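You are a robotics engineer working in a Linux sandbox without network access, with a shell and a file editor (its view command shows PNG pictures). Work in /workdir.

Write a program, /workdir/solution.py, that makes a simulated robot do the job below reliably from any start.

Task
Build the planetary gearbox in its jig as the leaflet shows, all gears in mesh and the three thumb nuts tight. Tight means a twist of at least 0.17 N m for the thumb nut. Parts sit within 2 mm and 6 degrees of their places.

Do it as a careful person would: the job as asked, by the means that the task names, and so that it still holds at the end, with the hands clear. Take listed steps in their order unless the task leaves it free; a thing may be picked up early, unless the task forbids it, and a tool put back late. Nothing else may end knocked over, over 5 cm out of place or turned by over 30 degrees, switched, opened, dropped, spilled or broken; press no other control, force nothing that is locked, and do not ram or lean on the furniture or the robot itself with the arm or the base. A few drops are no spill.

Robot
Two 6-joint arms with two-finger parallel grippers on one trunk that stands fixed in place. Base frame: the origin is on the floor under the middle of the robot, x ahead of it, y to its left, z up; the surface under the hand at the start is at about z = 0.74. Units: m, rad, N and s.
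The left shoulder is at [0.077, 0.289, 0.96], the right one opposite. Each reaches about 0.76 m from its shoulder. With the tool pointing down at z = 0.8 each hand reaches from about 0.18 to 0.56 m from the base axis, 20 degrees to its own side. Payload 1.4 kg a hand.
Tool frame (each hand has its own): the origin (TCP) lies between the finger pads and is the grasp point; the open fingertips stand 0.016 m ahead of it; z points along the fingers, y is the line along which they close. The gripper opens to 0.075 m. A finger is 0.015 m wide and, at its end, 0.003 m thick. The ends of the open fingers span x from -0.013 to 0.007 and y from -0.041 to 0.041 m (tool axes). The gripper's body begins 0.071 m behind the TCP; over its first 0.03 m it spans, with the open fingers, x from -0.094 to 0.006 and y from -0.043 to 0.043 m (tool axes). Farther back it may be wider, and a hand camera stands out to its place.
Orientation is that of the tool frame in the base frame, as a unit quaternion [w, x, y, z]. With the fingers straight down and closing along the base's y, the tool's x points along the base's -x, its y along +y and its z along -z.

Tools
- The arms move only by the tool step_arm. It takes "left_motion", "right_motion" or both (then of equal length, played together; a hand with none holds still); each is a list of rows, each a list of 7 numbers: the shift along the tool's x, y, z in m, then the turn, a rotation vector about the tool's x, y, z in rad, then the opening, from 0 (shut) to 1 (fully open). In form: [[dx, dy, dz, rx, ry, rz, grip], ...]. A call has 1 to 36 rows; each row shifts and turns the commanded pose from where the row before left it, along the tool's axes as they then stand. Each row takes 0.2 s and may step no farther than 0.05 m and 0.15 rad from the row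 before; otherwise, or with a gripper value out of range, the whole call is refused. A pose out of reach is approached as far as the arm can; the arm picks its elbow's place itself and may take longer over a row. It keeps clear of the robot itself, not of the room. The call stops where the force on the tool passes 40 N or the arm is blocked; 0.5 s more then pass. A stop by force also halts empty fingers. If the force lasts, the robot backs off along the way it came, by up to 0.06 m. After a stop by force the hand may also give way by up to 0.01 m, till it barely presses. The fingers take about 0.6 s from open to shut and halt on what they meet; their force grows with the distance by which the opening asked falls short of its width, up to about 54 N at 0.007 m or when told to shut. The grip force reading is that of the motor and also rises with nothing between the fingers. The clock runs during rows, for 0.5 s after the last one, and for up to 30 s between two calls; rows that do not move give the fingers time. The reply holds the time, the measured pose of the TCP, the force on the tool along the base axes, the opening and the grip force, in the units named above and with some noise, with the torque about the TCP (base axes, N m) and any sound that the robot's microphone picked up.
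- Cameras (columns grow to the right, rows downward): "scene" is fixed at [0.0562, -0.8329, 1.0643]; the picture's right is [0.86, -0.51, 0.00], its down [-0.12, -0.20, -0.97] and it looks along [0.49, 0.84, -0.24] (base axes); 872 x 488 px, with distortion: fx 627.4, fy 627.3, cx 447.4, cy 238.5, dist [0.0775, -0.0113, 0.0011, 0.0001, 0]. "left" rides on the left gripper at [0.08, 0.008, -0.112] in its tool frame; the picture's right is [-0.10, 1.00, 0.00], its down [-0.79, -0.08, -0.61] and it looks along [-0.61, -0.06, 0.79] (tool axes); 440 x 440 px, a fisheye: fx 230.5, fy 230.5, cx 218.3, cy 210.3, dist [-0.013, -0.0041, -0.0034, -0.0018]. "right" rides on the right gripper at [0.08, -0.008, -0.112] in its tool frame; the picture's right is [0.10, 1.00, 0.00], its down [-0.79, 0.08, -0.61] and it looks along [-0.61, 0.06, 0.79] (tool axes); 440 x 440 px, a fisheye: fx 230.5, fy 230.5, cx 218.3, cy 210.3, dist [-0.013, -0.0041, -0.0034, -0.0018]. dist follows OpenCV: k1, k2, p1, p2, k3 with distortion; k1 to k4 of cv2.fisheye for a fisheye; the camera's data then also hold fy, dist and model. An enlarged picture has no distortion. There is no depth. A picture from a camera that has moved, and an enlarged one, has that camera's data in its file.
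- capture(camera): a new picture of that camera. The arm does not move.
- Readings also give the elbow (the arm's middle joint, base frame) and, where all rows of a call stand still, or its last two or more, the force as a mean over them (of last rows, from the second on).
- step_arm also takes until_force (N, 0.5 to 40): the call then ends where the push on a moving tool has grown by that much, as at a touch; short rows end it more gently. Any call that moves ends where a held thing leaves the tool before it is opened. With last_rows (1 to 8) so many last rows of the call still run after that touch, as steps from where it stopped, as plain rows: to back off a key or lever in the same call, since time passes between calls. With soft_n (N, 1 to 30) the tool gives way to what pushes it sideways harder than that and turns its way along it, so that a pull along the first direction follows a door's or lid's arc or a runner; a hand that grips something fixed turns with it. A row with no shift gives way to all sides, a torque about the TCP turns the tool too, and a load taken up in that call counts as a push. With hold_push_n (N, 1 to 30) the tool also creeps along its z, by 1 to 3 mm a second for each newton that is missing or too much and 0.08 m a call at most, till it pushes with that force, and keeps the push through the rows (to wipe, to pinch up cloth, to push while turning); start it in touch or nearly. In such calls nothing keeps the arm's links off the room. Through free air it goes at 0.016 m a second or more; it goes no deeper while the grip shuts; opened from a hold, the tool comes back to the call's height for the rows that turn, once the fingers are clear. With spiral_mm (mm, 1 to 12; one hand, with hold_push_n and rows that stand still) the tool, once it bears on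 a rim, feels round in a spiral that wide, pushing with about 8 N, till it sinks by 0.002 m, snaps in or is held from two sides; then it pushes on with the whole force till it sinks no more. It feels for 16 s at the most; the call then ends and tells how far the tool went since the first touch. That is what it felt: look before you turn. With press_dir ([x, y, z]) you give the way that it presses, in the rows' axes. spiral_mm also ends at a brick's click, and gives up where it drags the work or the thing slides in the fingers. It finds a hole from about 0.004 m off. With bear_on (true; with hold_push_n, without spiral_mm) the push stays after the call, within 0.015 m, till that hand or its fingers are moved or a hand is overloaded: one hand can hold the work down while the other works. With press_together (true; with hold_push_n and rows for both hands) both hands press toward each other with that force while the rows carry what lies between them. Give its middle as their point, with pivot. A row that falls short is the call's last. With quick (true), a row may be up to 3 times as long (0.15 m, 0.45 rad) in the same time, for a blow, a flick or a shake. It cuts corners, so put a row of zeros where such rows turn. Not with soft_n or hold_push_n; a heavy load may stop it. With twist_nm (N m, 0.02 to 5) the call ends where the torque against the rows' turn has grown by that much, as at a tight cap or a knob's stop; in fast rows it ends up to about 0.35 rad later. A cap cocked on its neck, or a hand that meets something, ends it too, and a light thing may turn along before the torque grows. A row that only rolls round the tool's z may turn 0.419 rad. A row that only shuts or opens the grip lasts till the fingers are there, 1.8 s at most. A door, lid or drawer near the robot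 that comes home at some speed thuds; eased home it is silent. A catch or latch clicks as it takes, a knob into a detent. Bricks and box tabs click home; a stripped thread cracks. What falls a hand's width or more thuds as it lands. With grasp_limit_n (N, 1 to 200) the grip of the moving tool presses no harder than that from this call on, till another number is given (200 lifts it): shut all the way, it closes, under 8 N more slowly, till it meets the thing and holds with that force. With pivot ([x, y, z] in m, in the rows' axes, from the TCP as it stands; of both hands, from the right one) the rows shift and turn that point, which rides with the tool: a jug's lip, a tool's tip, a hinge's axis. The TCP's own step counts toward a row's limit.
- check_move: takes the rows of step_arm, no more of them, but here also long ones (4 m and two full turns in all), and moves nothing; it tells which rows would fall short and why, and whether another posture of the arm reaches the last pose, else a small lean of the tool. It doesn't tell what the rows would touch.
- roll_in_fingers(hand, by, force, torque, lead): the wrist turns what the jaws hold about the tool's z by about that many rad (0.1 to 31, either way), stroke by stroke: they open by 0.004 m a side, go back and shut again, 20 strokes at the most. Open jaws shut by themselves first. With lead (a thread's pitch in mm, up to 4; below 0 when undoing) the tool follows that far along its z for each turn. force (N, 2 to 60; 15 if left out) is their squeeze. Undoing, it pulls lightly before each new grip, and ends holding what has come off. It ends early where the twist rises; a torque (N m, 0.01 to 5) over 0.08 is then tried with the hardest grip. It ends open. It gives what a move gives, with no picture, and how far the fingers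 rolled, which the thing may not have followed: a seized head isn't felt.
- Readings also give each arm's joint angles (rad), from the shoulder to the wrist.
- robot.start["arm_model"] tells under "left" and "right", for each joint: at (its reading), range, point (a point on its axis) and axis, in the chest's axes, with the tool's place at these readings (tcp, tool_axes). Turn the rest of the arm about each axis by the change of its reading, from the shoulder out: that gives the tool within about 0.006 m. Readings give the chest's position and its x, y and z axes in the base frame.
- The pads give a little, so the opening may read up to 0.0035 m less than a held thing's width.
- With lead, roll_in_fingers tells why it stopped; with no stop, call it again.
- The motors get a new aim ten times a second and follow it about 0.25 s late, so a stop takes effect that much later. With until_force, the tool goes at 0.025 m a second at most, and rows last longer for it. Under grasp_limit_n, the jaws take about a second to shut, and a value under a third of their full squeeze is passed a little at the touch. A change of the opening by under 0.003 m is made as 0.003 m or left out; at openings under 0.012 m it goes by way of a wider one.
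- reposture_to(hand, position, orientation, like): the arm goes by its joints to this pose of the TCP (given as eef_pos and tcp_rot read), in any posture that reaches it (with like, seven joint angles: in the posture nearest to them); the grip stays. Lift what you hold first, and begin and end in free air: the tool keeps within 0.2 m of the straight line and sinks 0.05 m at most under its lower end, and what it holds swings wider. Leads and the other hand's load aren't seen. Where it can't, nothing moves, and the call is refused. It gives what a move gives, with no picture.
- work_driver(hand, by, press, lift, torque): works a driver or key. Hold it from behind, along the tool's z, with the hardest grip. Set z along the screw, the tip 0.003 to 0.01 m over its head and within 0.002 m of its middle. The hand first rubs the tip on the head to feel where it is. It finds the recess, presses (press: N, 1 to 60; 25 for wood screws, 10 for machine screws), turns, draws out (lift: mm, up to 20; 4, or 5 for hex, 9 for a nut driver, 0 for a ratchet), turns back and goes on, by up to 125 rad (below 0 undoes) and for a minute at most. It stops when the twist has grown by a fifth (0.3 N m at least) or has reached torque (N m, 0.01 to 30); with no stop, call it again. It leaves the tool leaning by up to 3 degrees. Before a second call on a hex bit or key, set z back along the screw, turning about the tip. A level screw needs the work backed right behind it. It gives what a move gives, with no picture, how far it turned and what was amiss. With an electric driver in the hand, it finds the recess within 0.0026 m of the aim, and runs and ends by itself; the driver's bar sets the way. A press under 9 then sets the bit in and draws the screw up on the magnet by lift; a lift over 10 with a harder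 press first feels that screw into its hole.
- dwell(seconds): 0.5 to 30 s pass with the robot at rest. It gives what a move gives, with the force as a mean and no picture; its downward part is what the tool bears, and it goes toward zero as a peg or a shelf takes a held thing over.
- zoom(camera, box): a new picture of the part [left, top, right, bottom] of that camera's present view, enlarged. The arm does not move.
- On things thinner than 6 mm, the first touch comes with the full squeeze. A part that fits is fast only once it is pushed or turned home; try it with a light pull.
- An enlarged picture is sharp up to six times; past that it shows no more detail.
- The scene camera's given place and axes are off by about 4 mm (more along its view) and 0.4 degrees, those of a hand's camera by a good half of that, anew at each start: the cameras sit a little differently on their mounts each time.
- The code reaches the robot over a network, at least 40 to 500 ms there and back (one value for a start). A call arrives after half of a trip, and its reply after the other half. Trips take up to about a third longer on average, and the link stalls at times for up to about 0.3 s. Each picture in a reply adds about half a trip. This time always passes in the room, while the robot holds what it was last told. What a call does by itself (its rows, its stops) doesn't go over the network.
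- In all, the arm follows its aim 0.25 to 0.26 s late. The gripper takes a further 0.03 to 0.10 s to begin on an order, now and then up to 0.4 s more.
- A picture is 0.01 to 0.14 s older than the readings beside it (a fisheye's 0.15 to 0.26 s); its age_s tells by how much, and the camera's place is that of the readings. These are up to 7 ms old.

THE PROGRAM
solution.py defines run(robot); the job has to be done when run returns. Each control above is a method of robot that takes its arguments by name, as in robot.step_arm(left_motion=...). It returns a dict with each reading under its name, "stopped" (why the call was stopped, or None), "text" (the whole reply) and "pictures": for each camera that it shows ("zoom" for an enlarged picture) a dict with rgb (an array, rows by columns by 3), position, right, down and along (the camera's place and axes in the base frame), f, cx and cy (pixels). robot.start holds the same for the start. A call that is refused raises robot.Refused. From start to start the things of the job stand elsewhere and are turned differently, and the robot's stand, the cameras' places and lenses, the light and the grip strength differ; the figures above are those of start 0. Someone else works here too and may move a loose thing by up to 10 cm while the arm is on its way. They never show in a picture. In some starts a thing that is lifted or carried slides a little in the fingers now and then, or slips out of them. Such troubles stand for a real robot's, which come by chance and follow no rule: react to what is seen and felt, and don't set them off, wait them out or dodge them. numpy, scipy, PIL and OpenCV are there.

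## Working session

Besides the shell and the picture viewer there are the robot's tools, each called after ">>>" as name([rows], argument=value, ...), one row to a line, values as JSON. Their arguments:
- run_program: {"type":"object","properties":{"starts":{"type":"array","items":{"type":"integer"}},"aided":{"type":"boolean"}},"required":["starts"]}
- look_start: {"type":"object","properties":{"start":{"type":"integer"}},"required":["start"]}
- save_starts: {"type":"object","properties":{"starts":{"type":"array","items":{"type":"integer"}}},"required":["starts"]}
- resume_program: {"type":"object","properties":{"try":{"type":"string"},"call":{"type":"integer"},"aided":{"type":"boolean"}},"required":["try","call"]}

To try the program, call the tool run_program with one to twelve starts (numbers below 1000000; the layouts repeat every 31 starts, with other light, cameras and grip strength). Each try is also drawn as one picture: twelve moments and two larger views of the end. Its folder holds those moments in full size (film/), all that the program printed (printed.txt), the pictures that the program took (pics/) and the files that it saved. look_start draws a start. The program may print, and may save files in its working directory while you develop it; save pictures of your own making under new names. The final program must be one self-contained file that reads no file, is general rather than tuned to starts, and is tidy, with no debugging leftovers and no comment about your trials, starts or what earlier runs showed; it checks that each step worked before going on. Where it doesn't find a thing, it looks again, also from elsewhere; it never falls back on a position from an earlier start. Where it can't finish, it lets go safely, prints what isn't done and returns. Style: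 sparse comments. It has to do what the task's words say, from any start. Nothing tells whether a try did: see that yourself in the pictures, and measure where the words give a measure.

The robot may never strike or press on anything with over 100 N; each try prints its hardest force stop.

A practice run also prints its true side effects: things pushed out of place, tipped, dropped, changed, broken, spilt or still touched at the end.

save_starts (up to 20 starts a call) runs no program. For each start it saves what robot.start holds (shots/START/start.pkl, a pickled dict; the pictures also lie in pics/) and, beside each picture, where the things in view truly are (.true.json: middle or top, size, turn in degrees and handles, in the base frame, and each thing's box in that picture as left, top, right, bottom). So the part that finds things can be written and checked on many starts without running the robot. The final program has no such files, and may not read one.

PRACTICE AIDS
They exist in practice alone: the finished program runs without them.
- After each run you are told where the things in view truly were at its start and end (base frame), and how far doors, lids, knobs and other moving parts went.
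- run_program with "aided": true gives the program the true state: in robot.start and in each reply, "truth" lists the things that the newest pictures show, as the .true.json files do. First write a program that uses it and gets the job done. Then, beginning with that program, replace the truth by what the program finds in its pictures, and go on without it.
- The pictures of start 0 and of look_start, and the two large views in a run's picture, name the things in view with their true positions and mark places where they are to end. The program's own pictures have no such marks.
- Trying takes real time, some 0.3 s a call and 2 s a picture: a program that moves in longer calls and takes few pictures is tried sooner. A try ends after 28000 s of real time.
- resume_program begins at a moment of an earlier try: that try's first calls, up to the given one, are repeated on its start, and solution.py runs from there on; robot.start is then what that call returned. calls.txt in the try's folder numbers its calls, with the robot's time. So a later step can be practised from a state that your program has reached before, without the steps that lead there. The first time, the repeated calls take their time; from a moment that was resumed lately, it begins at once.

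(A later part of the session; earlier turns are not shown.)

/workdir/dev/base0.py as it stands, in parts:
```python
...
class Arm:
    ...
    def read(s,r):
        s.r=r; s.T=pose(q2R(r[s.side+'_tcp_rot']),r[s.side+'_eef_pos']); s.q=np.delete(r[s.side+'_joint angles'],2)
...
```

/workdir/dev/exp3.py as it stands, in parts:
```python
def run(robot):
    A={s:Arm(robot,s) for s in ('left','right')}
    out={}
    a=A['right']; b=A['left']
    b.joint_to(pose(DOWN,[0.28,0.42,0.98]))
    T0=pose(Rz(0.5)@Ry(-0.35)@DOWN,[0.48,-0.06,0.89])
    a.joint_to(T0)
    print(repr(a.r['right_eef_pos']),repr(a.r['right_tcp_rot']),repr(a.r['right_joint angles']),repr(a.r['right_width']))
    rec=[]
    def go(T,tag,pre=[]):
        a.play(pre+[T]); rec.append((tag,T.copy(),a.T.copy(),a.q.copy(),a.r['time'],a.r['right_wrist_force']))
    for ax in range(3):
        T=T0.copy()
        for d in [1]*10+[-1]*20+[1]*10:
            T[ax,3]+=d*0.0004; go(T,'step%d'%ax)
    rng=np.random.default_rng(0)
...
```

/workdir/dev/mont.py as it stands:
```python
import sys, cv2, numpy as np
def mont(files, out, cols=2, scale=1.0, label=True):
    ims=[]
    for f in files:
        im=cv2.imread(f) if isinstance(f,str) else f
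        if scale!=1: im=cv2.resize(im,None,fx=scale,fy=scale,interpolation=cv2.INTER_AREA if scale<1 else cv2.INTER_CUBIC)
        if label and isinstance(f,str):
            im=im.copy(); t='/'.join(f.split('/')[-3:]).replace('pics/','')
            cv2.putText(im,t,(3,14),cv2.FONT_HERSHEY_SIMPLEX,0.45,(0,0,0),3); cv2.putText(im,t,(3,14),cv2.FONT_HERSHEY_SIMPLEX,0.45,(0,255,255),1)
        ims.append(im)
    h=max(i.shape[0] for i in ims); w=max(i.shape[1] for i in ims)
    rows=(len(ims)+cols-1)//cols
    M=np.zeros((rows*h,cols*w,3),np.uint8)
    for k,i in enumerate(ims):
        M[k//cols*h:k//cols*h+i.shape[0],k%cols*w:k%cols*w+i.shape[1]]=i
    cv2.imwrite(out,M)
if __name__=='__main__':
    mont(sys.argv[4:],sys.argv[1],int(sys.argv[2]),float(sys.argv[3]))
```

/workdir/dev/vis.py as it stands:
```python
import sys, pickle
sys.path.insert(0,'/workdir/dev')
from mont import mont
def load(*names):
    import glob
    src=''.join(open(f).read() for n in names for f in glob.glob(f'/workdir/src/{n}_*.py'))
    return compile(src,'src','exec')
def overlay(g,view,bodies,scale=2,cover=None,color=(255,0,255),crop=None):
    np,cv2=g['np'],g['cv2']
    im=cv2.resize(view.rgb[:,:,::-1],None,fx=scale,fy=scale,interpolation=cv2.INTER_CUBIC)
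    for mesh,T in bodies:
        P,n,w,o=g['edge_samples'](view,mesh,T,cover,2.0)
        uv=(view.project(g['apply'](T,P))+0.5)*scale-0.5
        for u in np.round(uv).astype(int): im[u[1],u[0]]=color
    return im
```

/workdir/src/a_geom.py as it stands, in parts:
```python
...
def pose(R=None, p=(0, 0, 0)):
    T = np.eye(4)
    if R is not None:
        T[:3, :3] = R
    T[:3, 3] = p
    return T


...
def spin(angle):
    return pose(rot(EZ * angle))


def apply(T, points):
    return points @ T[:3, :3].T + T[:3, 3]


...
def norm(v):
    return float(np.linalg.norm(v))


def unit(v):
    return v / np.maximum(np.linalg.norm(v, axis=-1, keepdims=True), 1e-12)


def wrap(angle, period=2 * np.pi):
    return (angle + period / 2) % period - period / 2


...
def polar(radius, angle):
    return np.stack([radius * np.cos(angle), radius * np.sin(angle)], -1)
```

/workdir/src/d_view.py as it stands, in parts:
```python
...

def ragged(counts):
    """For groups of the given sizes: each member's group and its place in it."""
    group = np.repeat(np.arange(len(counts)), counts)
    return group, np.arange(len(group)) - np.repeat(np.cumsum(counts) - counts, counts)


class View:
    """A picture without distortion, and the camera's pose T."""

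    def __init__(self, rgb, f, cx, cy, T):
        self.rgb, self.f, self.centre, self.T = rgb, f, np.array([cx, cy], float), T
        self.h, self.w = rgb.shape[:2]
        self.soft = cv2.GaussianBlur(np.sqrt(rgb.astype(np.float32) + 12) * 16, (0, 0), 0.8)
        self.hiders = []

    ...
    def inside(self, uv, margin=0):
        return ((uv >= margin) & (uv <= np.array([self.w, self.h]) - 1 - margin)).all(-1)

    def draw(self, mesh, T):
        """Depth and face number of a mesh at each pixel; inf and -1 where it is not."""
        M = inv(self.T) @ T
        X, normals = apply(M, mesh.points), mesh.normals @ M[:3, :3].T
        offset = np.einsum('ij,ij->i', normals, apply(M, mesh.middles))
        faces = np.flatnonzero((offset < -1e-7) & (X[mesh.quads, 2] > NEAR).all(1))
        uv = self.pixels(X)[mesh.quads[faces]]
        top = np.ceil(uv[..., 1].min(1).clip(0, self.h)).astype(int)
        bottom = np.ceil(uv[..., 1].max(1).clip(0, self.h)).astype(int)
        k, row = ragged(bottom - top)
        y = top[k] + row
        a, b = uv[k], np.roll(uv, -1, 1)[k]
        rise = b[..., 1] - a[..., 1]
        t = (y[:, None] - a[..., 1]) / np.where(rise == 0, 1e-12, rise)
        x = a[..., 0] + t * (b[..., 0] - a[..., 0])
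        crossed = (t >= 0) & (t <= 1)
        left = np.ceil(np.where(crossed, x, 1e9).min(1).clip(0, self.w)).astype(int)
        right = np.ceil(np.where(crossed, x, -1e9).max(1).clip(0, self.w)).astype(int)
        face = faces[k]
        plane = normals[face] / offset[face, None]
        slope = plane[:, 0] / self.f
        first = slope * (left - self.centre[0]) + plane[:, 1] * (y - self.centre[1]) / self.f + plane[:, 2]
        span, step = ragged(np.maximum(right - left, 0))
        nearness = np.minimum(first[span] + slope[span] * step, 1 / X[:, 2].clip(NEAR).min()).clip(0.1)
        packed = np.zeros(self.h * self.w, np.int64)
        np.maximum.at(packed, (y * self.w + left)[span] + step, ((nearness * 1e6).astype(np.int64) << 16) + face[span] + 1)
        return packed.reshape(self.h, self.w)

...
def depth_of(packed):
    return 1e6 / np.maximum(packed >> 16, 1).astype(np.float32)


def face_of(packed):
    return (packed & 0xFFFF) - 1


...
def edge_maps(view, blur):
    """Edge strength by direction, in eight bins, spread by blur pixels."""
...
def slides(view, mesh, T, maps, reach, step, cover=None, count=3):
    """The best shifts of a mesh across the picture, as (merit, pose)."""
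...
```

```bash
cd /workdir; python - <<'EOF'
import pickle,numpy as np
C=[]
for s in list(range(31)):
    st=pickle.load(open(f'shots/{s}/start.pkl','rb')); C.append(np.r_[st['chest position'],np.ravel(st['chest axes']),st['left_eef_pos'],st['right_eef_pos']])
C=np.array(C); np.set_printoptions(precision=4,suppress=True,linewidth=200); print(C.min(0)); print(C.max(0))
for s in (0,5,9):
    st=pickle.load(open(f'shots/{s}/start.pkl','rb')); print({k:v for k,v in st['pictures']['right'].items() if k in('f','cx','cy','fy','dist')})
print(st['arm_model']['right'])
EOF
cat > src/b_mesh.py <<'EOF'


# ---------------------------------------------------------------- meshes (sizes in mm)

def circle(radius, n=24, at=(0, 0), phase=0.0):
    return polar(radius, phase + np.arange(n) * 2 * np.pi / n) + at


def polygon(apothem, sides, n, at=(0, 0), phase=0.0):
    """A regular polygon given by n points, with a flat facing the phase."""
    angle = np.arange(n) * 2 * np.pi / n
    return polar(apothem / np.cos(wrap(angle, 2 * np.pi / sides)), angle + phase) + at


def mirrored(half, turn=0.0):
    half = np.array(half, float)
    return np.vstack([half * (1, -1), half[::-1]]) @ rot(EZ * turn)[:2, :2].T


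def solid(*rings, skin='body'):
    """A closed surface through (outline, z) rings: up the outside, down the inside."""
    return np.array([np.c_[o, np.full(len(o), z)] for o, z in rings]) * MM, skin


def capped(*rings, skin='body'):
    first, last = [(o * 0 + o.mean(0), z) for o, z in (rings[0], rings[-1])]
    return solid(first, *rings, last, skin=skin)


def turned(profile, at=(0, 0), skin='body', n=24):
    return solid(*[(circle(r, n, at), z) for r, z in profile], skin=skin)


def slab(outline, z0, z1, skin='body'):
    return capped((outline, z0), (outline, z1), skin=skin)


def box(x0, x1, y0, y1, z0, z1, skin='body', turn=0.0):
    corners = np.array([(x0, y0), (x1, y0), (x1, y1), (x0, y1)], float)
    return slab(corners @ rot(EZ * turn)[:2, :2].T, z0, z1, skin)


def pin(radius, z0, z1, chamfer, at=(0, 0), skin='steel'):
    return turned([(0, z0), (radius, z0), (radius, z1 - chamfer), (radius - chamfer, z1), (0, z1)], at, skin)


def holed(outer, hole, chamfer, height):
    middle = outer.mean(0)
    mouth = middle + (hole - middle) * (1 + chamfer / np.linalg.norm(hole - middle, axis=1).min())
    return solid((mouth, 0), (outer, 0), (outer, height), (mouth, height), (hole, height - chamfer), (hole, chamfer))


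def ragged(counts):
    """For groups of the given sizes: each member's group and its place in it."""
    group = np.repeat(np.arange(len(counts)), counts)
    return group, np.arange(len(group)) - np.repeat(np.cumsum(counts) - counts, counts)


class Mesh:
    def __init__(self, solids):
        points, quads, edges, sides, skins, rounded = [], [], [], [], [], []
        for rings, skin in solids:
            r, n = rings.shape[:2]
            i = np.arange(r * n).reshape(r, n)
            after, above = np.roll(i, -1, 1), np.roll(i, -1, 0)
            base = sum(map(len, points))
            points.append(rings.reshape(-1, 3))
            quads.append(base + np.stack([i, after, np.roll(after, -1, 0), above], -1).reshape(-1, 4))
            edges += [base + np.stack([i, other], -1).reshape(-1, 2) for other in (after, above)]
            sides += [base + np.stack([i, np.roll(i, 1, axis)], -1).reshape(-1, 2) for axis in (0, 1)]
            skins += [skin] * (r * n)
            rounded += [False] * (r * n) + [n > 10] * (r * n)
        self.points, self.quads, self.skins = np.vstack(points), np.vstack(quads), np.array(skins)
        corners = self.points[self.quads]
        area = np.cross(corners[:, 2] - corners[:, 0], corners[:, 3] - corners[:, 1]) / 2
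        real = np.linalg.norm(area, axis=1) > 1e-11
        self.normals, self.middles = unit(area) * real[:, None], corners.mean(1)
        edges, sides = np.vstack(edges), np.vstack(sides)
        bend = np.einsum('ij,ij->i', self.normals[sides[:, 0]], self.normals[sides[:, 1]])
        length = np.linalg.norm(self.points[edges[:, 0]] - self.points[edges[:, 1]], axis=1)
        keep = (length > 1e-5) & (bend < 0.9999) & real[sides].all(1)
        self.edges, self.sides = edges[keep], sides[keep]
        self.sharp = (bend < np.where(rounded, 0.55, 0.85))[keep]
        self.middle = (self.points.min(0) + self.points.max(0)) / 2
        self.radius = np.linalg.norm(self.points - self.middle, axis=1).max()

    def surface(self, spacing):
        """Points all over the surface, one to each cube of that size."""
        a, b, c, d = self.points[self.quads].transpose(1, 0, 2)
        across, along = (np.ceil(np.maximum(np.linalg.norm(p, axis=1), np.linalg.norm(q, axis=1)) / spacing * 1.3).astype(int) + 1
                         for p, q in ((b - a, c - d), (d - a, c - b)))
        k, place = ragged(across * along)
        u = (place % across[k] / np.maximum(across[k] - 1, 1))[:, None]
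        v = (place // across[k] / np.maximum(along[k] - 1, 1))[:, None]
        points = (a[k] * (1 - u) + b[k] * u) * (1 - v) + (d[k] * (1 - u) + c[k] * u) * v
        return points[np.unique(np.round(points / spacing) @ (1, 1e4, 1e8), return_index=True)[1]]
EOF
cat > src/c_parts.py <<'EOF'


# ---------------------------------------------------------------- the kit

TABLE, BOARD, PLATE = 0.740, 0.754, 0.778
THIRDS = np.arange(3) * 120 * DEG
STUD_CIRCLE, PIN_CIRCLE = 52, 24
STUD_TOP = 54 * MM


def teeth(full, end, count, height, chamfer):
    turns = np.arange(count) * 2 * np.pi / count
    return [capped((mirrored(end, a), 0), (mirrored(full, a), chamfer), (mirrored(full, a), height - chamfer),
                   (mirrored(end, a), height)) for a in turns]


def gear(height):
    full = [(8.8, 1.38), (10.75, 1.6), (11.96, 1.36), (13.6, 0.47)]
    end = [(8.8, 0.8), (10.25, 0.58), (11.26, 0.43), (12.53, 0.24)]
    return teeth(full, end, 12, height, 1.2) + [holed(circle(9.54), polygon(3.11, 12, 24), 0.7, height)]


def hexagon(apothem, z0, z1, chamfer):
    outline = circle(apothem / np.cos(30 * DEG), 6, phase=30 * DEG)
    return capped((outline, z0), (outline, z1 - chamfer), (outline * (1 - chamfer / apothem), z1))


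def carrier_arms():
    return [s for a in THIRDS for s in (slab(mirrored([(8.5, 6), (27.5, 6), (30.5, 3)], a), 0, 4.45),
                                        pin(3, 3, 16.2, 1.15, polar(PIN_CIRCLE, a)))]


def eyes(height):
    return [s for a in THIRDS for s in (
        holed(circle(8, 16, polar(STUD_CIRCLE, a), a), polygon(3.3, 8, 16, polar(STUD_CIRCLE, a), a), 0.85, height),
        box(42, 47, -5.6, 5.6, 0, height, turn=a))]


def ring_solids(height=19.3):
    outer, root = (circle(r, 36, phase=5 * DEG) for r in (44.6, 38.45))
    return (teeth([(34.36, 0.72), (39, 2.07)], [(35.5, 0.2), (39, 1.2)], 36, height, 1.45) + eyes(height)
            + [solid((root, 0), (outer, 0), (outer, height), (root, height))])


def nut_solids():
    knob, core = circle(1, 84) * (11.8 + 0.6 * np.cos(np.arange(84) * np.pi / 3))[:, None], circle(4.1, 84)
    return [solid((core, 4.1), (knob, 4.1), (knob, 14), (core, 14)),
            turned([(4.1, 0), (7.5, 0), (7.5, 5), (4.1, 5)]),
            turned([(3.9, -0.05), (4.2, -0.05), (4.2, 14.05), (3.9, 14.05), (3.15, 13.3), (3.15, 0.7)], skin='brass')]


def base_solids():
    square = circle(1, 48)
    square *= 62 / np.abs(square).max(1, keepdims=True)
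    bore = [(circle(r, 48), z) for r, z in ((14.7, 0), (14.15, -0.6), (14.15, -6), (7.8, -6), (7.8, -23.7))]
    blocks = [box(*xy, -23.7, -15.3, turn=k * 90 * DEG) for k in range(4)
              for xy in ((62.3, 70.2, 48.4, 70.2), (48.4, 62.8, 62.3, 70.2))]
    studs = [pin(2.8, 0, STUD_TOP / MM, 1, polar(STUD_CIRCLE, a)) for a in THIRDS]
    return [solid((square, -23.7), (square, 0), *bore)] + blocks + studs


class Grip:
    """Where two pads can hold a part: the middle, the closing line, the width and the heights they touch."""

    def __init__(self, at, angle, width, low, high, cost=0.0):
        self.at, self.angle, self.cost = np.array(at) * MM, angle * DEG, cost
        self.width, self.low, self.high = width * MM, low * MM, high * MM


class Kind:
    def __init__(self, name, colour, solids, order, grips, flips=False):
        self.name, self.colour, self.mesh, self.order, self.grips = name, colour, Mesh(solids), order, grips
        self.bottom, self.top = self.mesh.points[:, 2].min(), self.mesh.points[:, 2].max()
        self.turns = np.array([spin(2 * np.pi * k / order) for k in range(order)])
        over = pose(rot(EX * np.pi), EZ * self.top)
        self.symmetries = np.concatenate([self.turns, self.turns @ over]) if flips else self.turns
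        self.cloud = self.mesh.surface(1 * MM)
        self.grasps = None


def across(at, angle, *sizes, **cost):
    return [Grip(at, angle + half, *sizes, **cost) for half in (0, 180)]


def carrier_grips():
    return (across((9.25, 0), 0, 42.5, 0, 4.45) + across((6, 10.4), -30, 47.6, 4.45, 15, cost=0.5)
            + across((17, 0), 90, 12, 0, 4.45, cost=0.5))


BASE = Mesh(base_solids())
BEARING = Kind('bearing', 'blue', [
    turned([(12.5, 0), (13.5, 0), (14, 0.5), (14, 7.5), (13.5, 8), (12.5, 8)], skin='steel', n=36),
    turned([(6.7, 0), (8.4, 0), (8.4, 8), (6.7, 8), (6.05, 7.35), (6.05, 0.65)], skin='steel', n=36),
    turned([(8.2, 0.2), (12.7, 0.2), (12.7, 7.8), (8.2, 7.8)], n=36)], 24, [Grip((0, 0), 0, 28, 0, 8)], flips=True)
OUTPUT_CARRIER = Kind('output carrier', 'green', carrier_arms() + [
    slab(circle(12, 20), 0, 4.45), pin(2.5, 3, 14.75, 1.1),
    turned([(0, -20), (4.9, -20), (5.9, -19), (5.9, 1), (0, 1)])], 3, carrier_grips())
MIDDLE_SUN = Kind('middle sun', 'yellow', gear(13) + [hexagon(6, 9, 18, 0.8), pin(2.5, 17, 28, 1)], 6,
                  [Grip((0, 0), a, 26.5, 0, 13) for a in (15, 45)])
PLANET = Kind('planet', 'orange', gear(12), 12, [Grip((0, 0), 15, 26.5, 0, 12)], flips=True)
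RING = Kind('ring', 'blue', ring_solids(), 3,
            [g for a in range(20, 101, 10) for g in across(polar(39.5, a * DEG), a, 10.2, 0, 19.3)])
MIDDLE_CARRIER = Kind('middle carrier', 'white', carrier_arms() + [holed(circle(12), polygon(6.17, 6, 24), 0.8, 4.45)], 3,
                      carrier_grips())
INPUT_SUN = Kind('input sun', 'red', gear(13) + [pin(6.05, 9, 21.4, 0.3, skin='body'), hexagon(5, 20, 32, 1)], 6,
                 [Grip((0, 0), a, 26.5, 0, 13) for a in (15, 45)] + [Grip((0, 0), 0, 10, 21.4, 31, cost=1.0)])
SPIDER = Kind('spider', 'teal', eyes(5.5) + [holed(circle(14.6), polygon(6.3, 12, 24), 0.9, 5.5)]
              + [box(10, 44.5, -7, 7, 0, 5.5, turn=a) for a in THIRDS], 3,
              [g for r in (22, 27, 33) for g in across((r, 0), 90, 14, 0, 5.5, cost=r / 30)])
NUT = Kind('thumb nut', 'black', nut_solids(), 14, [Grip((0, 0), 180 / 14, 24.2, 4.1, 14)])
CRANK = Kind('crank', 'purple', [
    holed(circle(10.5, phase=30 * DEG), polygon(5.2, 6, 24, phase=30 * DEG), 0.8, 10),
    slab(mirrored([(8, 6.5), (32.1, 6.5), (36.1, 3.1)]), 0, 6.4), pin(6.27, 5, 29, 1.8, (29, 0), 'body')], 1,
    across((0, 0), 90, 21, 0, 10) + across((16, 0), 90, 13, 0, 6.4, cost=0.5)
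    + [g for a in range(0, 180, 20) for g in across((29, 0), a, 12.5, 8, 27, cost=1.5)])
KIT = {BEARING: 1, OUTPUT_CARRIER: 1, MIDDLE_SUN: 1, PLANET: 6, RING: 2, MIDDLE_CARRIER: 1, INPUT_SUN: 1,
       SPIDER: 1, NUT: 3, CRANK: 1}


class Part:
    def __init__(self, kind, T):
        self.kind, self.mesh, self.T = kind, kind.mesh, T

    @property
    def middle(self):
        return apply(self.T, self.mesh.middle)


# ---------------------------------------------------------------- the hand's shape, in tool axes

SPAN = 0.075
FINGER = [(-58, -90, 4.2, 27.8, 20), (-40, -60, 3.2, 20.3, 14), (-27, -45, 2.4, 14.8, 8),
          (-9.3, -29.6, 1.4, 7.4, 5), (6, -14.5, 0.55, 4.6, 3.5), (16, -3.2, 0, 2.9, 2.9)]


def finger_solids(width):
    """FINGER lists, for each z: the back edge's x, the inner face's y, and the outer y in front and behind."""
    sections = [(np.array([(back, inner), (6.5, inner), (6.5, front), (back, behind)]) + (0, width / MM / 2), z)
                for z, back, inner, front, behind in FINGER]
    return [capped(*sections), capped(*[(o[::-1] * (1, -1), z) for o, z in sections])]


PALM = Mesh([box(-98, 9, -66, 66, -84, -57), pin(40, -215, -80, 1, (-44, 0))])
CAMERA_POD = Mesh([box(66, 102, -24, 24, -136, -96)])
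EOF
python - <<'EOF'
import re
s=open('/workdir/src/d_view.py').read()
i=s.index('def ragged'); j=s.index('class View')
s=s[:i]+s[j:]
open('/workdir/src/d_view.py','w').write(s)
EOF
cat > dev/t16.py <<'EOF'
from vis import *
import time
t=time.time(); exec(load('a','b','c','d')); print(time.time()-t)
ims=[]
for k in list(KIT):
    C=pose(rot(EX*2.3),(0,0,0)); C[:3,3]=k.mesh.middle-C[:3,2]*k.mesh.radius*4
    v=View(np.zeros((300,300,3),np.uint8),560,150,150,C); d=v.draw(k.mesh,np.eye(4)); f=face_of(d)
    v.rgb[:]=(np.where(f>=0,80+100*np.abs(k.mesh.normals[f]@unit(np.array([0.3,0.5,0.8]))),0))[...,None]
    ims.append(overlay(globals(),v,[(k.mesh,np.eye(4))],1)); print(k.name,len(k.cloud),len(k.mesh.quads))
mont(ims,'dev/a.png',5)
EOF
python dev/t16.py
```

```text
[-0.0002 -0.0001  0.9598  1.     -0.0002  0.      0.      1.      0.      0.      0.      1.      0.2473  0.0232  0.9741  0.2053 -0.5146  0.9764]
[ 0.0002  0.0001  0.9601  1.      0.      0.      0.0002  1.      0.      0.      0.      1.      0.3432  0.4777  1.0299  0.3521 -0.0953  1.0283]
{'f': 230.5, 'cx': 218.3, 'cy': 210.3, 'fy': 230.5, 'dist': array([-0.013 , -0.0041, -0.0034, -0.0018])}
{'f': 230.5, 'cx': 218.3, 'cy': 210.3, 'fy': 230.5, 'dist': array([-0.013 , -0.0041, -0.0034, -0.0018])}
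{'f': 230.5, 'cx': 218.3, 'cy': 210.3, 'fy': 230.5, 'dist': array([-0.013 , -0.0041, -0.0034, -0.0018])}
{'at': [-0.64507, 0.06877, 0.0, 1.76523, 1.30289, 1.58022, -0.63966], 'range': [[-2.58309, 3.01942], [-1.53589, 2.05949], [0.0, 0.0], [0.03491, 3.05433], [-1.53589, 1.53589], [0.03491, 3.10669], [-2.05949, 2.05949]], 'point': [[0.06, -0.3, -0.0409], [0.076, -0.312, 0.0], [0.076, -0.312, 0.0], [0.0905, -0.3229, 0.2634], [0.292, -0.4745, 0.2576], [0.3238, -0.4985, 0.1838], [0.2922, -0.4751, 0.1483]], 'axis': [[0.0, 0.0, 1.0], [0.6013, 0.7991, 0.0], [0.0, 0.0, 0.0], [0.6013, 0.7991, 0.0], [0.6013, 0.7991, 0.0], [-0.799, 0.6013, -0.0048], [-0.0018, -0.0104, -0.9999]], 'slides': [False, False, False, False, False, False, False], 'tcp': [0.248, -0.4763, 0.0174], 'tool_axes': [[-1.0, 0.0054, 0.0018], [0.0054, 0.9999, -0.0104], [-0.0018, -0.0104, -0.9999]]}
0.49271416664123535
bearing 3316 576
output carrier 5391 752
middle sun 4414 870
planet 3436 720
ring 29129 1344
middle carrier 4119 576
input sun 4912 870
spider 8871 528
thumb nut 2696 576
crank 3890 288
```

View /workdir/dev/a.png

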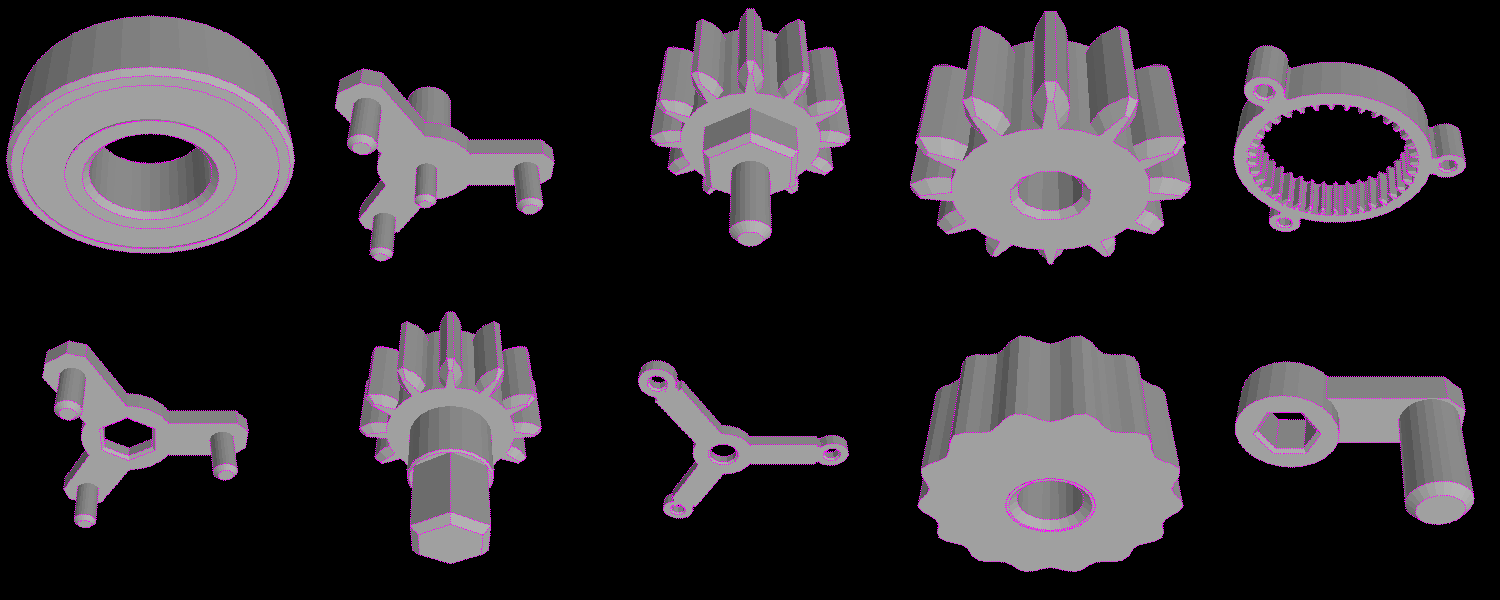

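```bash
cd /workdir; cat > src/a_geom.py <<'EOF'
"""Builds the two-stage planetary gearbox in its jig, guided by the hand cameras."""
import itertools

import cv2
import numpy as np
from scipy.spatial.transform import Rotation

MM = 1e-3
DEG = np.pi / 180
EX, EY, EZ = np.eye(3)


class Trouble(Exception):
    """A step did not work out."""


# ---------------------------------------------------------------- rigid motions

def rot(v):
    return Rotation.from_rotvec(np.array(v, float)).as_matrix()


def rotvec(R):
    return Rotation.from_matrix(np.array(R)).as_rotvec()


def pose(R=np.eye(3), p=(0, 0, 0)):
    T = np.zeros(np.broadcast_shapes(np.shape(R)[:-2], np.shape(p)[:-1]) + (4, 4))
    T[..., :3, :3], T[..., :3, 3], T[..., 3, 3] = R, p, 1
    return T


def inv(T):
    R = T[..., :3, :3].swapaxes(-1, -2)
    return pose(R, -(R @ T[..., :3, 3:])[..., 0])


def shift(x=0.0, y=0.0, z=0.0):
    return pose(p=(x, y, z))


def about(axis, angle):
    return rot(np.multiply.outer(angle, axis))


def spin(angle):
    return pose(about(EZ, angle))


def raised(T, height):
    return shift(z=height) @ T


def apply(T, points):
    return points @ T[:3, :3].T + T[:3, 3]


def moved(T, step):
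    """T shifted by step[:3] and turned about its own origin by step[3:], in the outer axes."""
    return pose(rot(step[..., 3:]) @ T[..., :3, :3], T[..., :3, 3] + step[..., :3])


def between(A, B):
    turn = rotvec(B[..., :3, :3] @ A[..., :3, :3].swapaxes(-1, -2))
    return np.concatenate([B[..., :3, 3] - A[..., :3, 3], turn], -1)


def norm(v):
    return np.linalg.norm(v, axis=-1)


def unit(v):
    return v / np.maximum(norm(v), 1e-12)[..., None]


def wrap(angle, period=2 * np.pi):
    return (angle + period / 2) % period - period / 2


def tilt_of(T):
    return np.arccos(np.clip(T[..., 2, 2], -1, 1))


def yaw_of(T):
    return np.arctan2(T[..., 1, 0] - T[..., 0, 1], T[..., 0, 0] + T[..., 1, 1])


def aligning(a, b):
    """The least rotation that takes direction a to b."""
    axis = np.cross(a, b)
    angle = np.arctan2(norm(axis), np.dot(a, b))
    if norm(axis) < 1e-9:
        axis = np.cross(a, EX if abs(a[0]) < 0.9 else EY)
    return rot(unit(axis) * angle)


def polar(radius, angle):
    return np.stack([radius * np.cos(angle), radius * np.sin(angle)], -1)


def leeway(shift_mm, tilt_deg, turn_deg, rise_mm=None):
    """How far a pose may be off, per axis."""
    rise_mm = shift_mm if rise_mm is None else rise_mm
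    return np.array([shift_mm * MM, shift_mm * MM, rise_mm * MM, tilt_deg * DEG, tilt_deg * DEG, turn_deg * DEG])


def pointing(heading, pitch):
    """A tool that points down, leans by pitch toward the heading, and closes across it."""
    return about(EZ, heading) @ about(EY, -np.asarray(pitch)) @ np.diag([-1.0, 1, -1])
EOF
cat > src/e_arm.py <<'EOF'


# ---------------------------------------------------------------- arms

UPPER_ARM, FOREARM, ELBOW_BEND, WRIST = 0.264, 0.2523, 0.2403, 0.0739
HAND = np.array([0.044, 0, 0.1663])
LOWEST = np.array([-2.583, -1.536, 0.38, -1.536, 0.035, -2.059])
HIGHEST = np.array([3.019, 2.059, 2.85, 1.536, 3.107, 2.059])
# Expected size of an arm's errors: joint zeros, the place and turn of its foot, the turn of its camera.
ERRORS = np.r_[np.array([1.5, 1.5, 1.5, 3, 3, 3]) * DEG, leeway(2.5, 0.5, 0.1), np.full(3, 0.3 * DEG)]


class Arm:
    """Poses are true ones in the base frame; 'read' and 'aim' are in the terms of the motors."""

    def __init__(self, robot, name):
        self.robot, self.name, self.side = robot, name, 1 if name == 'right' else -1
        self.shoulder = np.array(robot.start['chest position']) + (0.06, -0.3 * self.side, 0)
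        self.errors, self.sightings = np.zeros(len(ERRORS)), []
        self.take(robot.start)
        self.aim, self.opening, self.squeeze = self.read, self.width, None
        self.lens = robot.start['pictures'][name]
        self.given_mount = self.seat = inv(self.read) @ camera_pose(self.lens)
        self.load, self.in_hand = None, None

    def take(self, reply):
        w, x, y, z = reply[self.name + '_tcp_rot']
        self.read = pose(Rotation.from_quat([x, y, z, w]).as_matrix(), reply[self.name + '_eef_pos'])
        self.joints = np.delete(reply[self.name + '_joint angles'], 2)
        self.width = reply[self.name + '_width']
        self.force, self.torque = (np.array(reply[self.name + key]) for key in ('_wrist_force', '_ft_torque'))
        self.stopped = reply['stopped']

    def forward(self, q):
        q = np.moveaxis(q, -1, 0)
        lower, pitch = q[1] + q[2] - ELBOW_BEND, q[1] + q[2] + q[3]
        out = 0.02 + UPPER_ARM * np.sin(q[1]) + FOREARM * np.sin(lower) + WRIST * np.sin(pitch)
        up = UPPER_ARM * np.cos(q[1]) + FOREARM * np.cos(lower) + WRIST * np.cos(pitch)
        wrist = np.concatenate([polar(out[..., None], self.side * q[0][..., None])[..., 0, :], up[..., None]], -1)
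        R = (about(EZ, self.side * q[0]) @ about(EY, pitch) @ about(EX, self.side * (q[4] - np.pi / 2))
             @ about(EZ, self.side * q[5]))
        return pose(R, self.shoulder + wrist + R @ HAND)

    def inverse(self, T):
        wrist = T[..., :3, 3] - T[..., :3, :3] @ HAND - self.shoulder
        heading = np.arctan2(wrist[..., 1], wrist[..., 0])
        M = about(EZ, -heading) @ T[..., :3, :3]
        pitch = np.arctan2(M[..., 0, 2], M[..., 2, 2]) % (2 * np.pi)
        out, up = norm(wrist[..., :2]) - 0.02 - WRIST * np.sin(pitch), wrist[..., 2] - WRIST * np.cos(pitch)
        fold = np.arccos(np.clip((out ** 2 + up ** 2 - UPPER_ARM ** 2 - FOREARM ** 2) / (2 * UPPER_ARM * FOREARM), -1, 1))
        lean = np.arctan2(out, up) - np.arctan2(FOREARM * np.sin(fold), UPPER_ARM + FOREARM * np.cos(fold))
        return np.stack([self.side * heading, lean, fold + ELBOW_BEND, pitch - lean - fold - ELBOW_BEND,
                         np.pi / 2 - self.side * np.arcsin(np.clip(M[..., 1, 2], -1, 1)),
                         self.side * np.arctan2(M[..., 1, 0], M[..., 1, 1])], -1)

    def foot(self, errors):
        return moved(pose(p=self.shoulder), errors[6:12]) @ pose(p=-self.shoulder)

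    def true_pose(self, q, errors=None):
        errors = self.errors if errors is None else errors
        return self.foot(errors) @ self.forward(q + errors[:6])

    def joints_for(self, T):
        return self.inverse(inv(self.foot(self.errors)) @ T) - self.errors[:6]

    def slack(self, T):
        """How far the joints stay from their limits at these poses; below zero is out of reach."""
        q = self.joints_for(T)
        return np.minimum(q - LOWEST, HIGHEST - q).min(-1)

    @property
    def pose(self):
        return self.true_pose(self.joints) @ inv(self.forward(self.joints)) @ self.read

    @property
    def mount(self):
        return pose(rot(self.errors[12:])) @ self.seat

    # motion

    def play(self, aims, **options):
        for first in range(0, len(aims), 36):
            rows = []
            for aim in aims[first:first + 36]:
                step = inv(self.aim) @ aim
                rows.append([float(v) for v in (*step[:3, 3], *rotvec(step[:3, :3]), np.clip(self.opening / SPAN, 0, 1))])
                self.aim = aim
            self.take(self.robot.step_arm(**{self.name + '_motion': rows}, **options))
            if self.stopped:
                self.aim = self.read
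                return

    def resync(self, share):
        self.aim = moved(self.aim, between(self.aim, self.read) * share)

    def follow(self, path, pace=0.03, ease=True, **options):
        """Runs along the joint angles given as a function of 0..1."""
        dense = self.forward(path(np.linspace(0, 1, 41)))
        steps = between(dense[:-1], dense[1:])
        lead = between(dense[0], self.aim)
        need = max(norm(steps[:, :3]).max() * 40 / pace, norm(steps[:, 3:]).max() * 40 / 0.12)
        need += max(norm(lead[:3]) / pace, norm(lead[3:]) / 0.12)
        count = int(need) + 1
        speed = np.minimum(1, np.minimum(np.arange(1, count + 3), np.arange(count + 2, 0, -1)) / 2) if ease else np.ones(count)
        s = np.cumsum(speed) / speed.sum()
        self.play(list(moved(self.forward(path(s)), np.outer(1 - s, lead))), **options)

    def line(self, T, pace=0.02, **options):
        start = self.true_pose(self.inverse(self.aim))
        step = between(start, T)
        if self.slack(T) < -0.03:
            raise Trouble('a pose is out of reach')
        self.follow(lambda s: self.joints_for(moved(start, np.outer(s, step))), pace, **options)

    def swing(self, T):
        start, end = self.inverse(self.aim), self.joints_for(T)
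        self.follow(lambda s: start + np.outer(s, end - start), 0.04)

    def settle(self, T, within=0.5 * MM, tries=6, rise=1 * MM):
        """Corrects for the soft joints until the tool is at T."""
        for _ in range(tries):
            off = between(T, self.pose)
            if norm(off[:2]) < within and abs(off[2]) < rise and norm(off[3:]) < 0.7 * DEG:
                return True
            self.resync(0.7)
            self.line(T, ease=False)
        return False

    def grip(self, opening, squeeze=None):
        self.opening = opening
        options = {} if squeeze in (None, self.squeeze) else {'grasp_limit_n': squeeze}
        self.squeeze = squeeze or self.squeeze
        self.play([self.aim], **options)

    # pictures

    def look(self, point, radius):
        X = apply(inv(self.pose @ self.mount), np.asarray(point))
        angle = np.arctan2(norm(X[:2]), X[2])
        spot = (self.lens['cx'], self.lens['cy']) + unit(X[:2]) * self.lens['f'] * angle
        size = np.array(self.lens['rgb'].shape[1::-1])
        half = int(np.clip(self.lens['f'] * np.arctan(radius / norm(X)), size[0] / 12, size[0] * 0.36))
        spot = np.clip(np.round(spot), half, size - half)
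        picture = self.robot.zoom(camera=self.name, box=[int(v) for v in (*(spot - half), *(spot + half))])['pictures']['zoom']
        read = camera_pose(picture) @ inv(self.given_mount)
        tool = self.true_pose(self.joints) @ inv(self.forward(self.joints)) @ read
        view = View(picture['rgb'], picture['f'], picture['cx'], picture['cy'], tool @ self.mount)
        view.tool, view.joints = tool, self.joints
        view.slip = inv(self.forward(self.joints)) @ read
        hand = view.cover([(Mesh(finger_solids(self.width)), tool), (PALM, tool)])
        view.hand = cv2.erode(depth_of(hand), np.ones((7, 7)))
        return view

    def find_fingers(self, view):
        """Corrects the camera's place on the hand by the picture of the fingers."""
        fingers, free = Mesh(finger_solids(self.width)), leeway(3, 0.05, 0.05)
        cover = depth_of(view.cover([(PALM, view.tool)]))
        starts = slides(view, fingers, view.tool, edge_maps(view, 2), 30, 2, cover)
        best = max((fit([view], fingers, T, free, (12, 8, 5, 3), [cover]) for _, T in starts), key=lambda f: f.score)
        if best.score > 0.4:
            self.seat = pose(p=-(inv(view.tool) @ best.T)[:3, 3]) @ self.seat
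        return best.score > 0.4


def camera_pose(picture):
    axes = np.array([picture['right'], picture['down'], picture['along']]).T
    return pose(Rotation.from_matrix(axes).as_matrix(), picture['position'])


def calibrate(arms, jig):
    """Finds the arms' errors and the jig's place from all sightings of the jig."""
    n = len(ERRORS)

    def jig_at(x):
        return pose(about(EZ, x[-1]), (x[-3], x[-2], PLATE))

    def misses(x):
        rows = [x[:-3] / np.tile(ERRORS, len(arms))]
        for k, arm in enumerate(arms):
            if arm.sightings:
                errors = x[k * n:k * n + n]
                joints, slips, seen = map(np.array, zip(*arm.sightings))
                found = arm.true_pose(joints, errors) @ slips @ pose(rot(errors[12:])) @ arm.seat @ seen
                miss = between(found, jig_at(x)) / leeway(0.7, 0.2, 0.2)
                rows.append((miss / (1 + (miss ** 2).mean(1, keepdims=True) / 9) ** 0.25).ravel())
        return np.concatenate(rows)

    x = np.concatenate([arm.errors for arm in arms] + [jig[:2, 3], [yaw_of(jig)]])
    for _ in range(8):
        now = misses(x)
        slopes = np.array([(misses(x + d) - now) / 1e-6 for d in np.eye(len(x)) * 1e-6]).T
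        step = np.linalg.lstsq(slopes, -now, rcond=None)[0]
        x += step
        if np.abs(step).max() < 2e-4:
            break
    for k, arm in enumerate(arms):
        arm.errors = x[k * n:k * n + n]
    return jig_at(x)
EOF
cat > src/f_space.py <<'EOF'


# ---------------------------------------------------------------- free space and grasps

def hand_points():
    """Points on the shut hand, which way each moves as it opens, and which belong to the fingertips."""
    fingers = Mesh(finger_solids(0.02))
    tips, rest = fingers.surface(2.2 * MM), fingers.surface(7 * MM)
    tips, rest = tips[tips[:, 2] > -6 * MM], rest[rest[:, 2] <= -6 * MM]
    body = np.vstack([PALM.surface(16 * MM), CAMERA_POD.surface(13 * MM)])
    sway = np.r_[np.sign(tips[:, 1]), np.sign(rest[:, 1]), np.zeros(len(body))][:, None] * EY / 2
    zone = np.repeat([0, 1, 2], [len(tips), len(rest), len(body)])
    return (np.vstack([tips, rest, body]) - sway * 0.02).astype(np.float32), sway.astype(np.float32), zone


HAND_POINTS, HAND_SWAY, HAND_ZONE = hand_points()


def disc(radius):
    return cv2.getStructuringElement(cv2.MORPH_ELLIPSE, (2 * radius + 1,) * 2)


class Relief:
    """The height of everything on the table, in cells of 1 mm, grown for the tips, the fingers and the hand."""
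    CORNER = np.array([0.0, -0.8], np.float32)

    def __init__(self, ground, clouds):
        self.heights = ground.copy()
        for points in clouds:
            np.maximum.at(self.heights, self.cells(points), points[:, 2].astype(np.float32))
        near = cv2.dilate(self.heights, disc(2))
        middle = cv2.dilate(near, disc(2))
        self.layers = np.stack([near + 0.7 * MM, middle + 2 * MM, cv2.dilate(middle, np.ones((13, 13))) + 6 * MM])

    @classmethod
    def cells(cls, points):
        index = ((points[..., :2] - cls.CORNER) / MM + 0.5).astype(int)
        return index[..., 0].clip(0, 999), index[..., 1].clip(0, 1599)

    def clearance(self, Ts, points, zones):
        """For each pose: how high the lowest of the points is above what lies under it."""
        found = []
        for chunk in np.array_split(Ts.astype(np.float32), len(Ts) // 150 + 1):
            P = points @ chunk[:, :3, :3].swapaxes(1, 2) + chunk[:, None, :3, 3]
            found.append((P[..., 2] - self.layers[(zones, *self.cells(P))]).min(1))
        return np.concatenate(found)

    def hand_clearance(self, Ts, *widths):
        points = np.vstack([HAND_POINTS + HAND_SWAY * width for width in widths])
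        return self.clearance(Ts, points, np.tile(HAND_ZONE, len(widths)))


class Grasp:
    """The tool's pose in a part's axes."""

    def __init__(self, T, width, pitch, cost):
        self.T, self.width, self.pitch, self.cost = T, width, pitch, cost


def pad_points():
    x, z = np.meshgrid(np.arange(-20, 6.6, 0.5), np.arange(0, 16.1, 0.5))
    on = (x >= np.interp(z, [f[0] for f in FINGER], [f[1] for f in FINGER])) & (np.hypot(x - 1.6, z - 16) < 14)
    return np.c_[x[on], 0 * x[on], z[on]] * MM


def grasps_of(kind):
    """All ways to hold a kind of part, short of its symmetries, in which only the pads touch it."""
    if kind.grasps is None:
        kind.grasps, pad = [], pad_points()
        corner = kind.cloud.min(0) - 4 * MM
        filled = np.zeros(((kind.cloud.max(0) - corner) / MM).astype(int) + 6, bool)
        filled[tuple(np.round((kind.cloud - corner) / MM).astype(int).T)] = True
        for grip, pitch in itertools.product(kind.grips, np.arange(-140, 141, 7) * DEG):
            R = pointing(grip.angle - 90 * DEG, pitch)
            touch = pad @ R.T
            if abs(pitch) < 65 * DEG:
                floors = {max(grip.high - depth * MM, grip.low + rim * MM) for depth, rim in ((12, 1.5), (8, 1.5), (5.5, 1.5))}
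                if grip.high - grip.low < 7 * MM:
                    floors = {grip.low + 0.5 * MM, grip.low - 2.5 * MM}
                lifts = [floor - touch[:, 2].min() for floor in floors]
            else:
                lifts = [(grip.low + grip.high) / 2 - touch[:, 2].mean()]
            for lift in lifts:
                on = (touch[:, 2] + lift < grip.high) & (touch[:, 2] + lift > grip.low)
                area = on.sum() / 4
                if area < 15:
                    continue
                T = pose(R, np.r_[grip.at - touch[on, :2].mean(0), lift])
                P = np.vstack([apply(T @ shift(z=-back), HAND_POINTS + HAND_SWAY * (grip.width + gap * MM))
                               for back in (0, 0.004, 0.009, 0.02) for gap in (3.5, 10)])
                index = np.round((P - corner) / MM).astype(int)
                index = index[((index >= 0) & (index < filled.shape)).all(1)]
                if not filled[tuple(index.T)].any():
                    kind.grasps.append(Grasp(T, grip.width, pitch, grip.cost + 60 / area))
    return kind.grasps


def posture_cost(arm, Ts):
    """What speaks against working at these poses; inf where the arm cannot."""
    slack = np.minimum(arm.slack(Ts), arm.slack(raised(Ts, 0.06)))
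    lean = np.arccos(np.clip(-Ts[..., 2, 2], -1, 1))
    return np.where(slack > 0.08, 0.25 / np.maximum(slack, 0.08) + (lean / (40 * DEG)) ** 2, np.inf)
EOF
```

```text
(no output)
```

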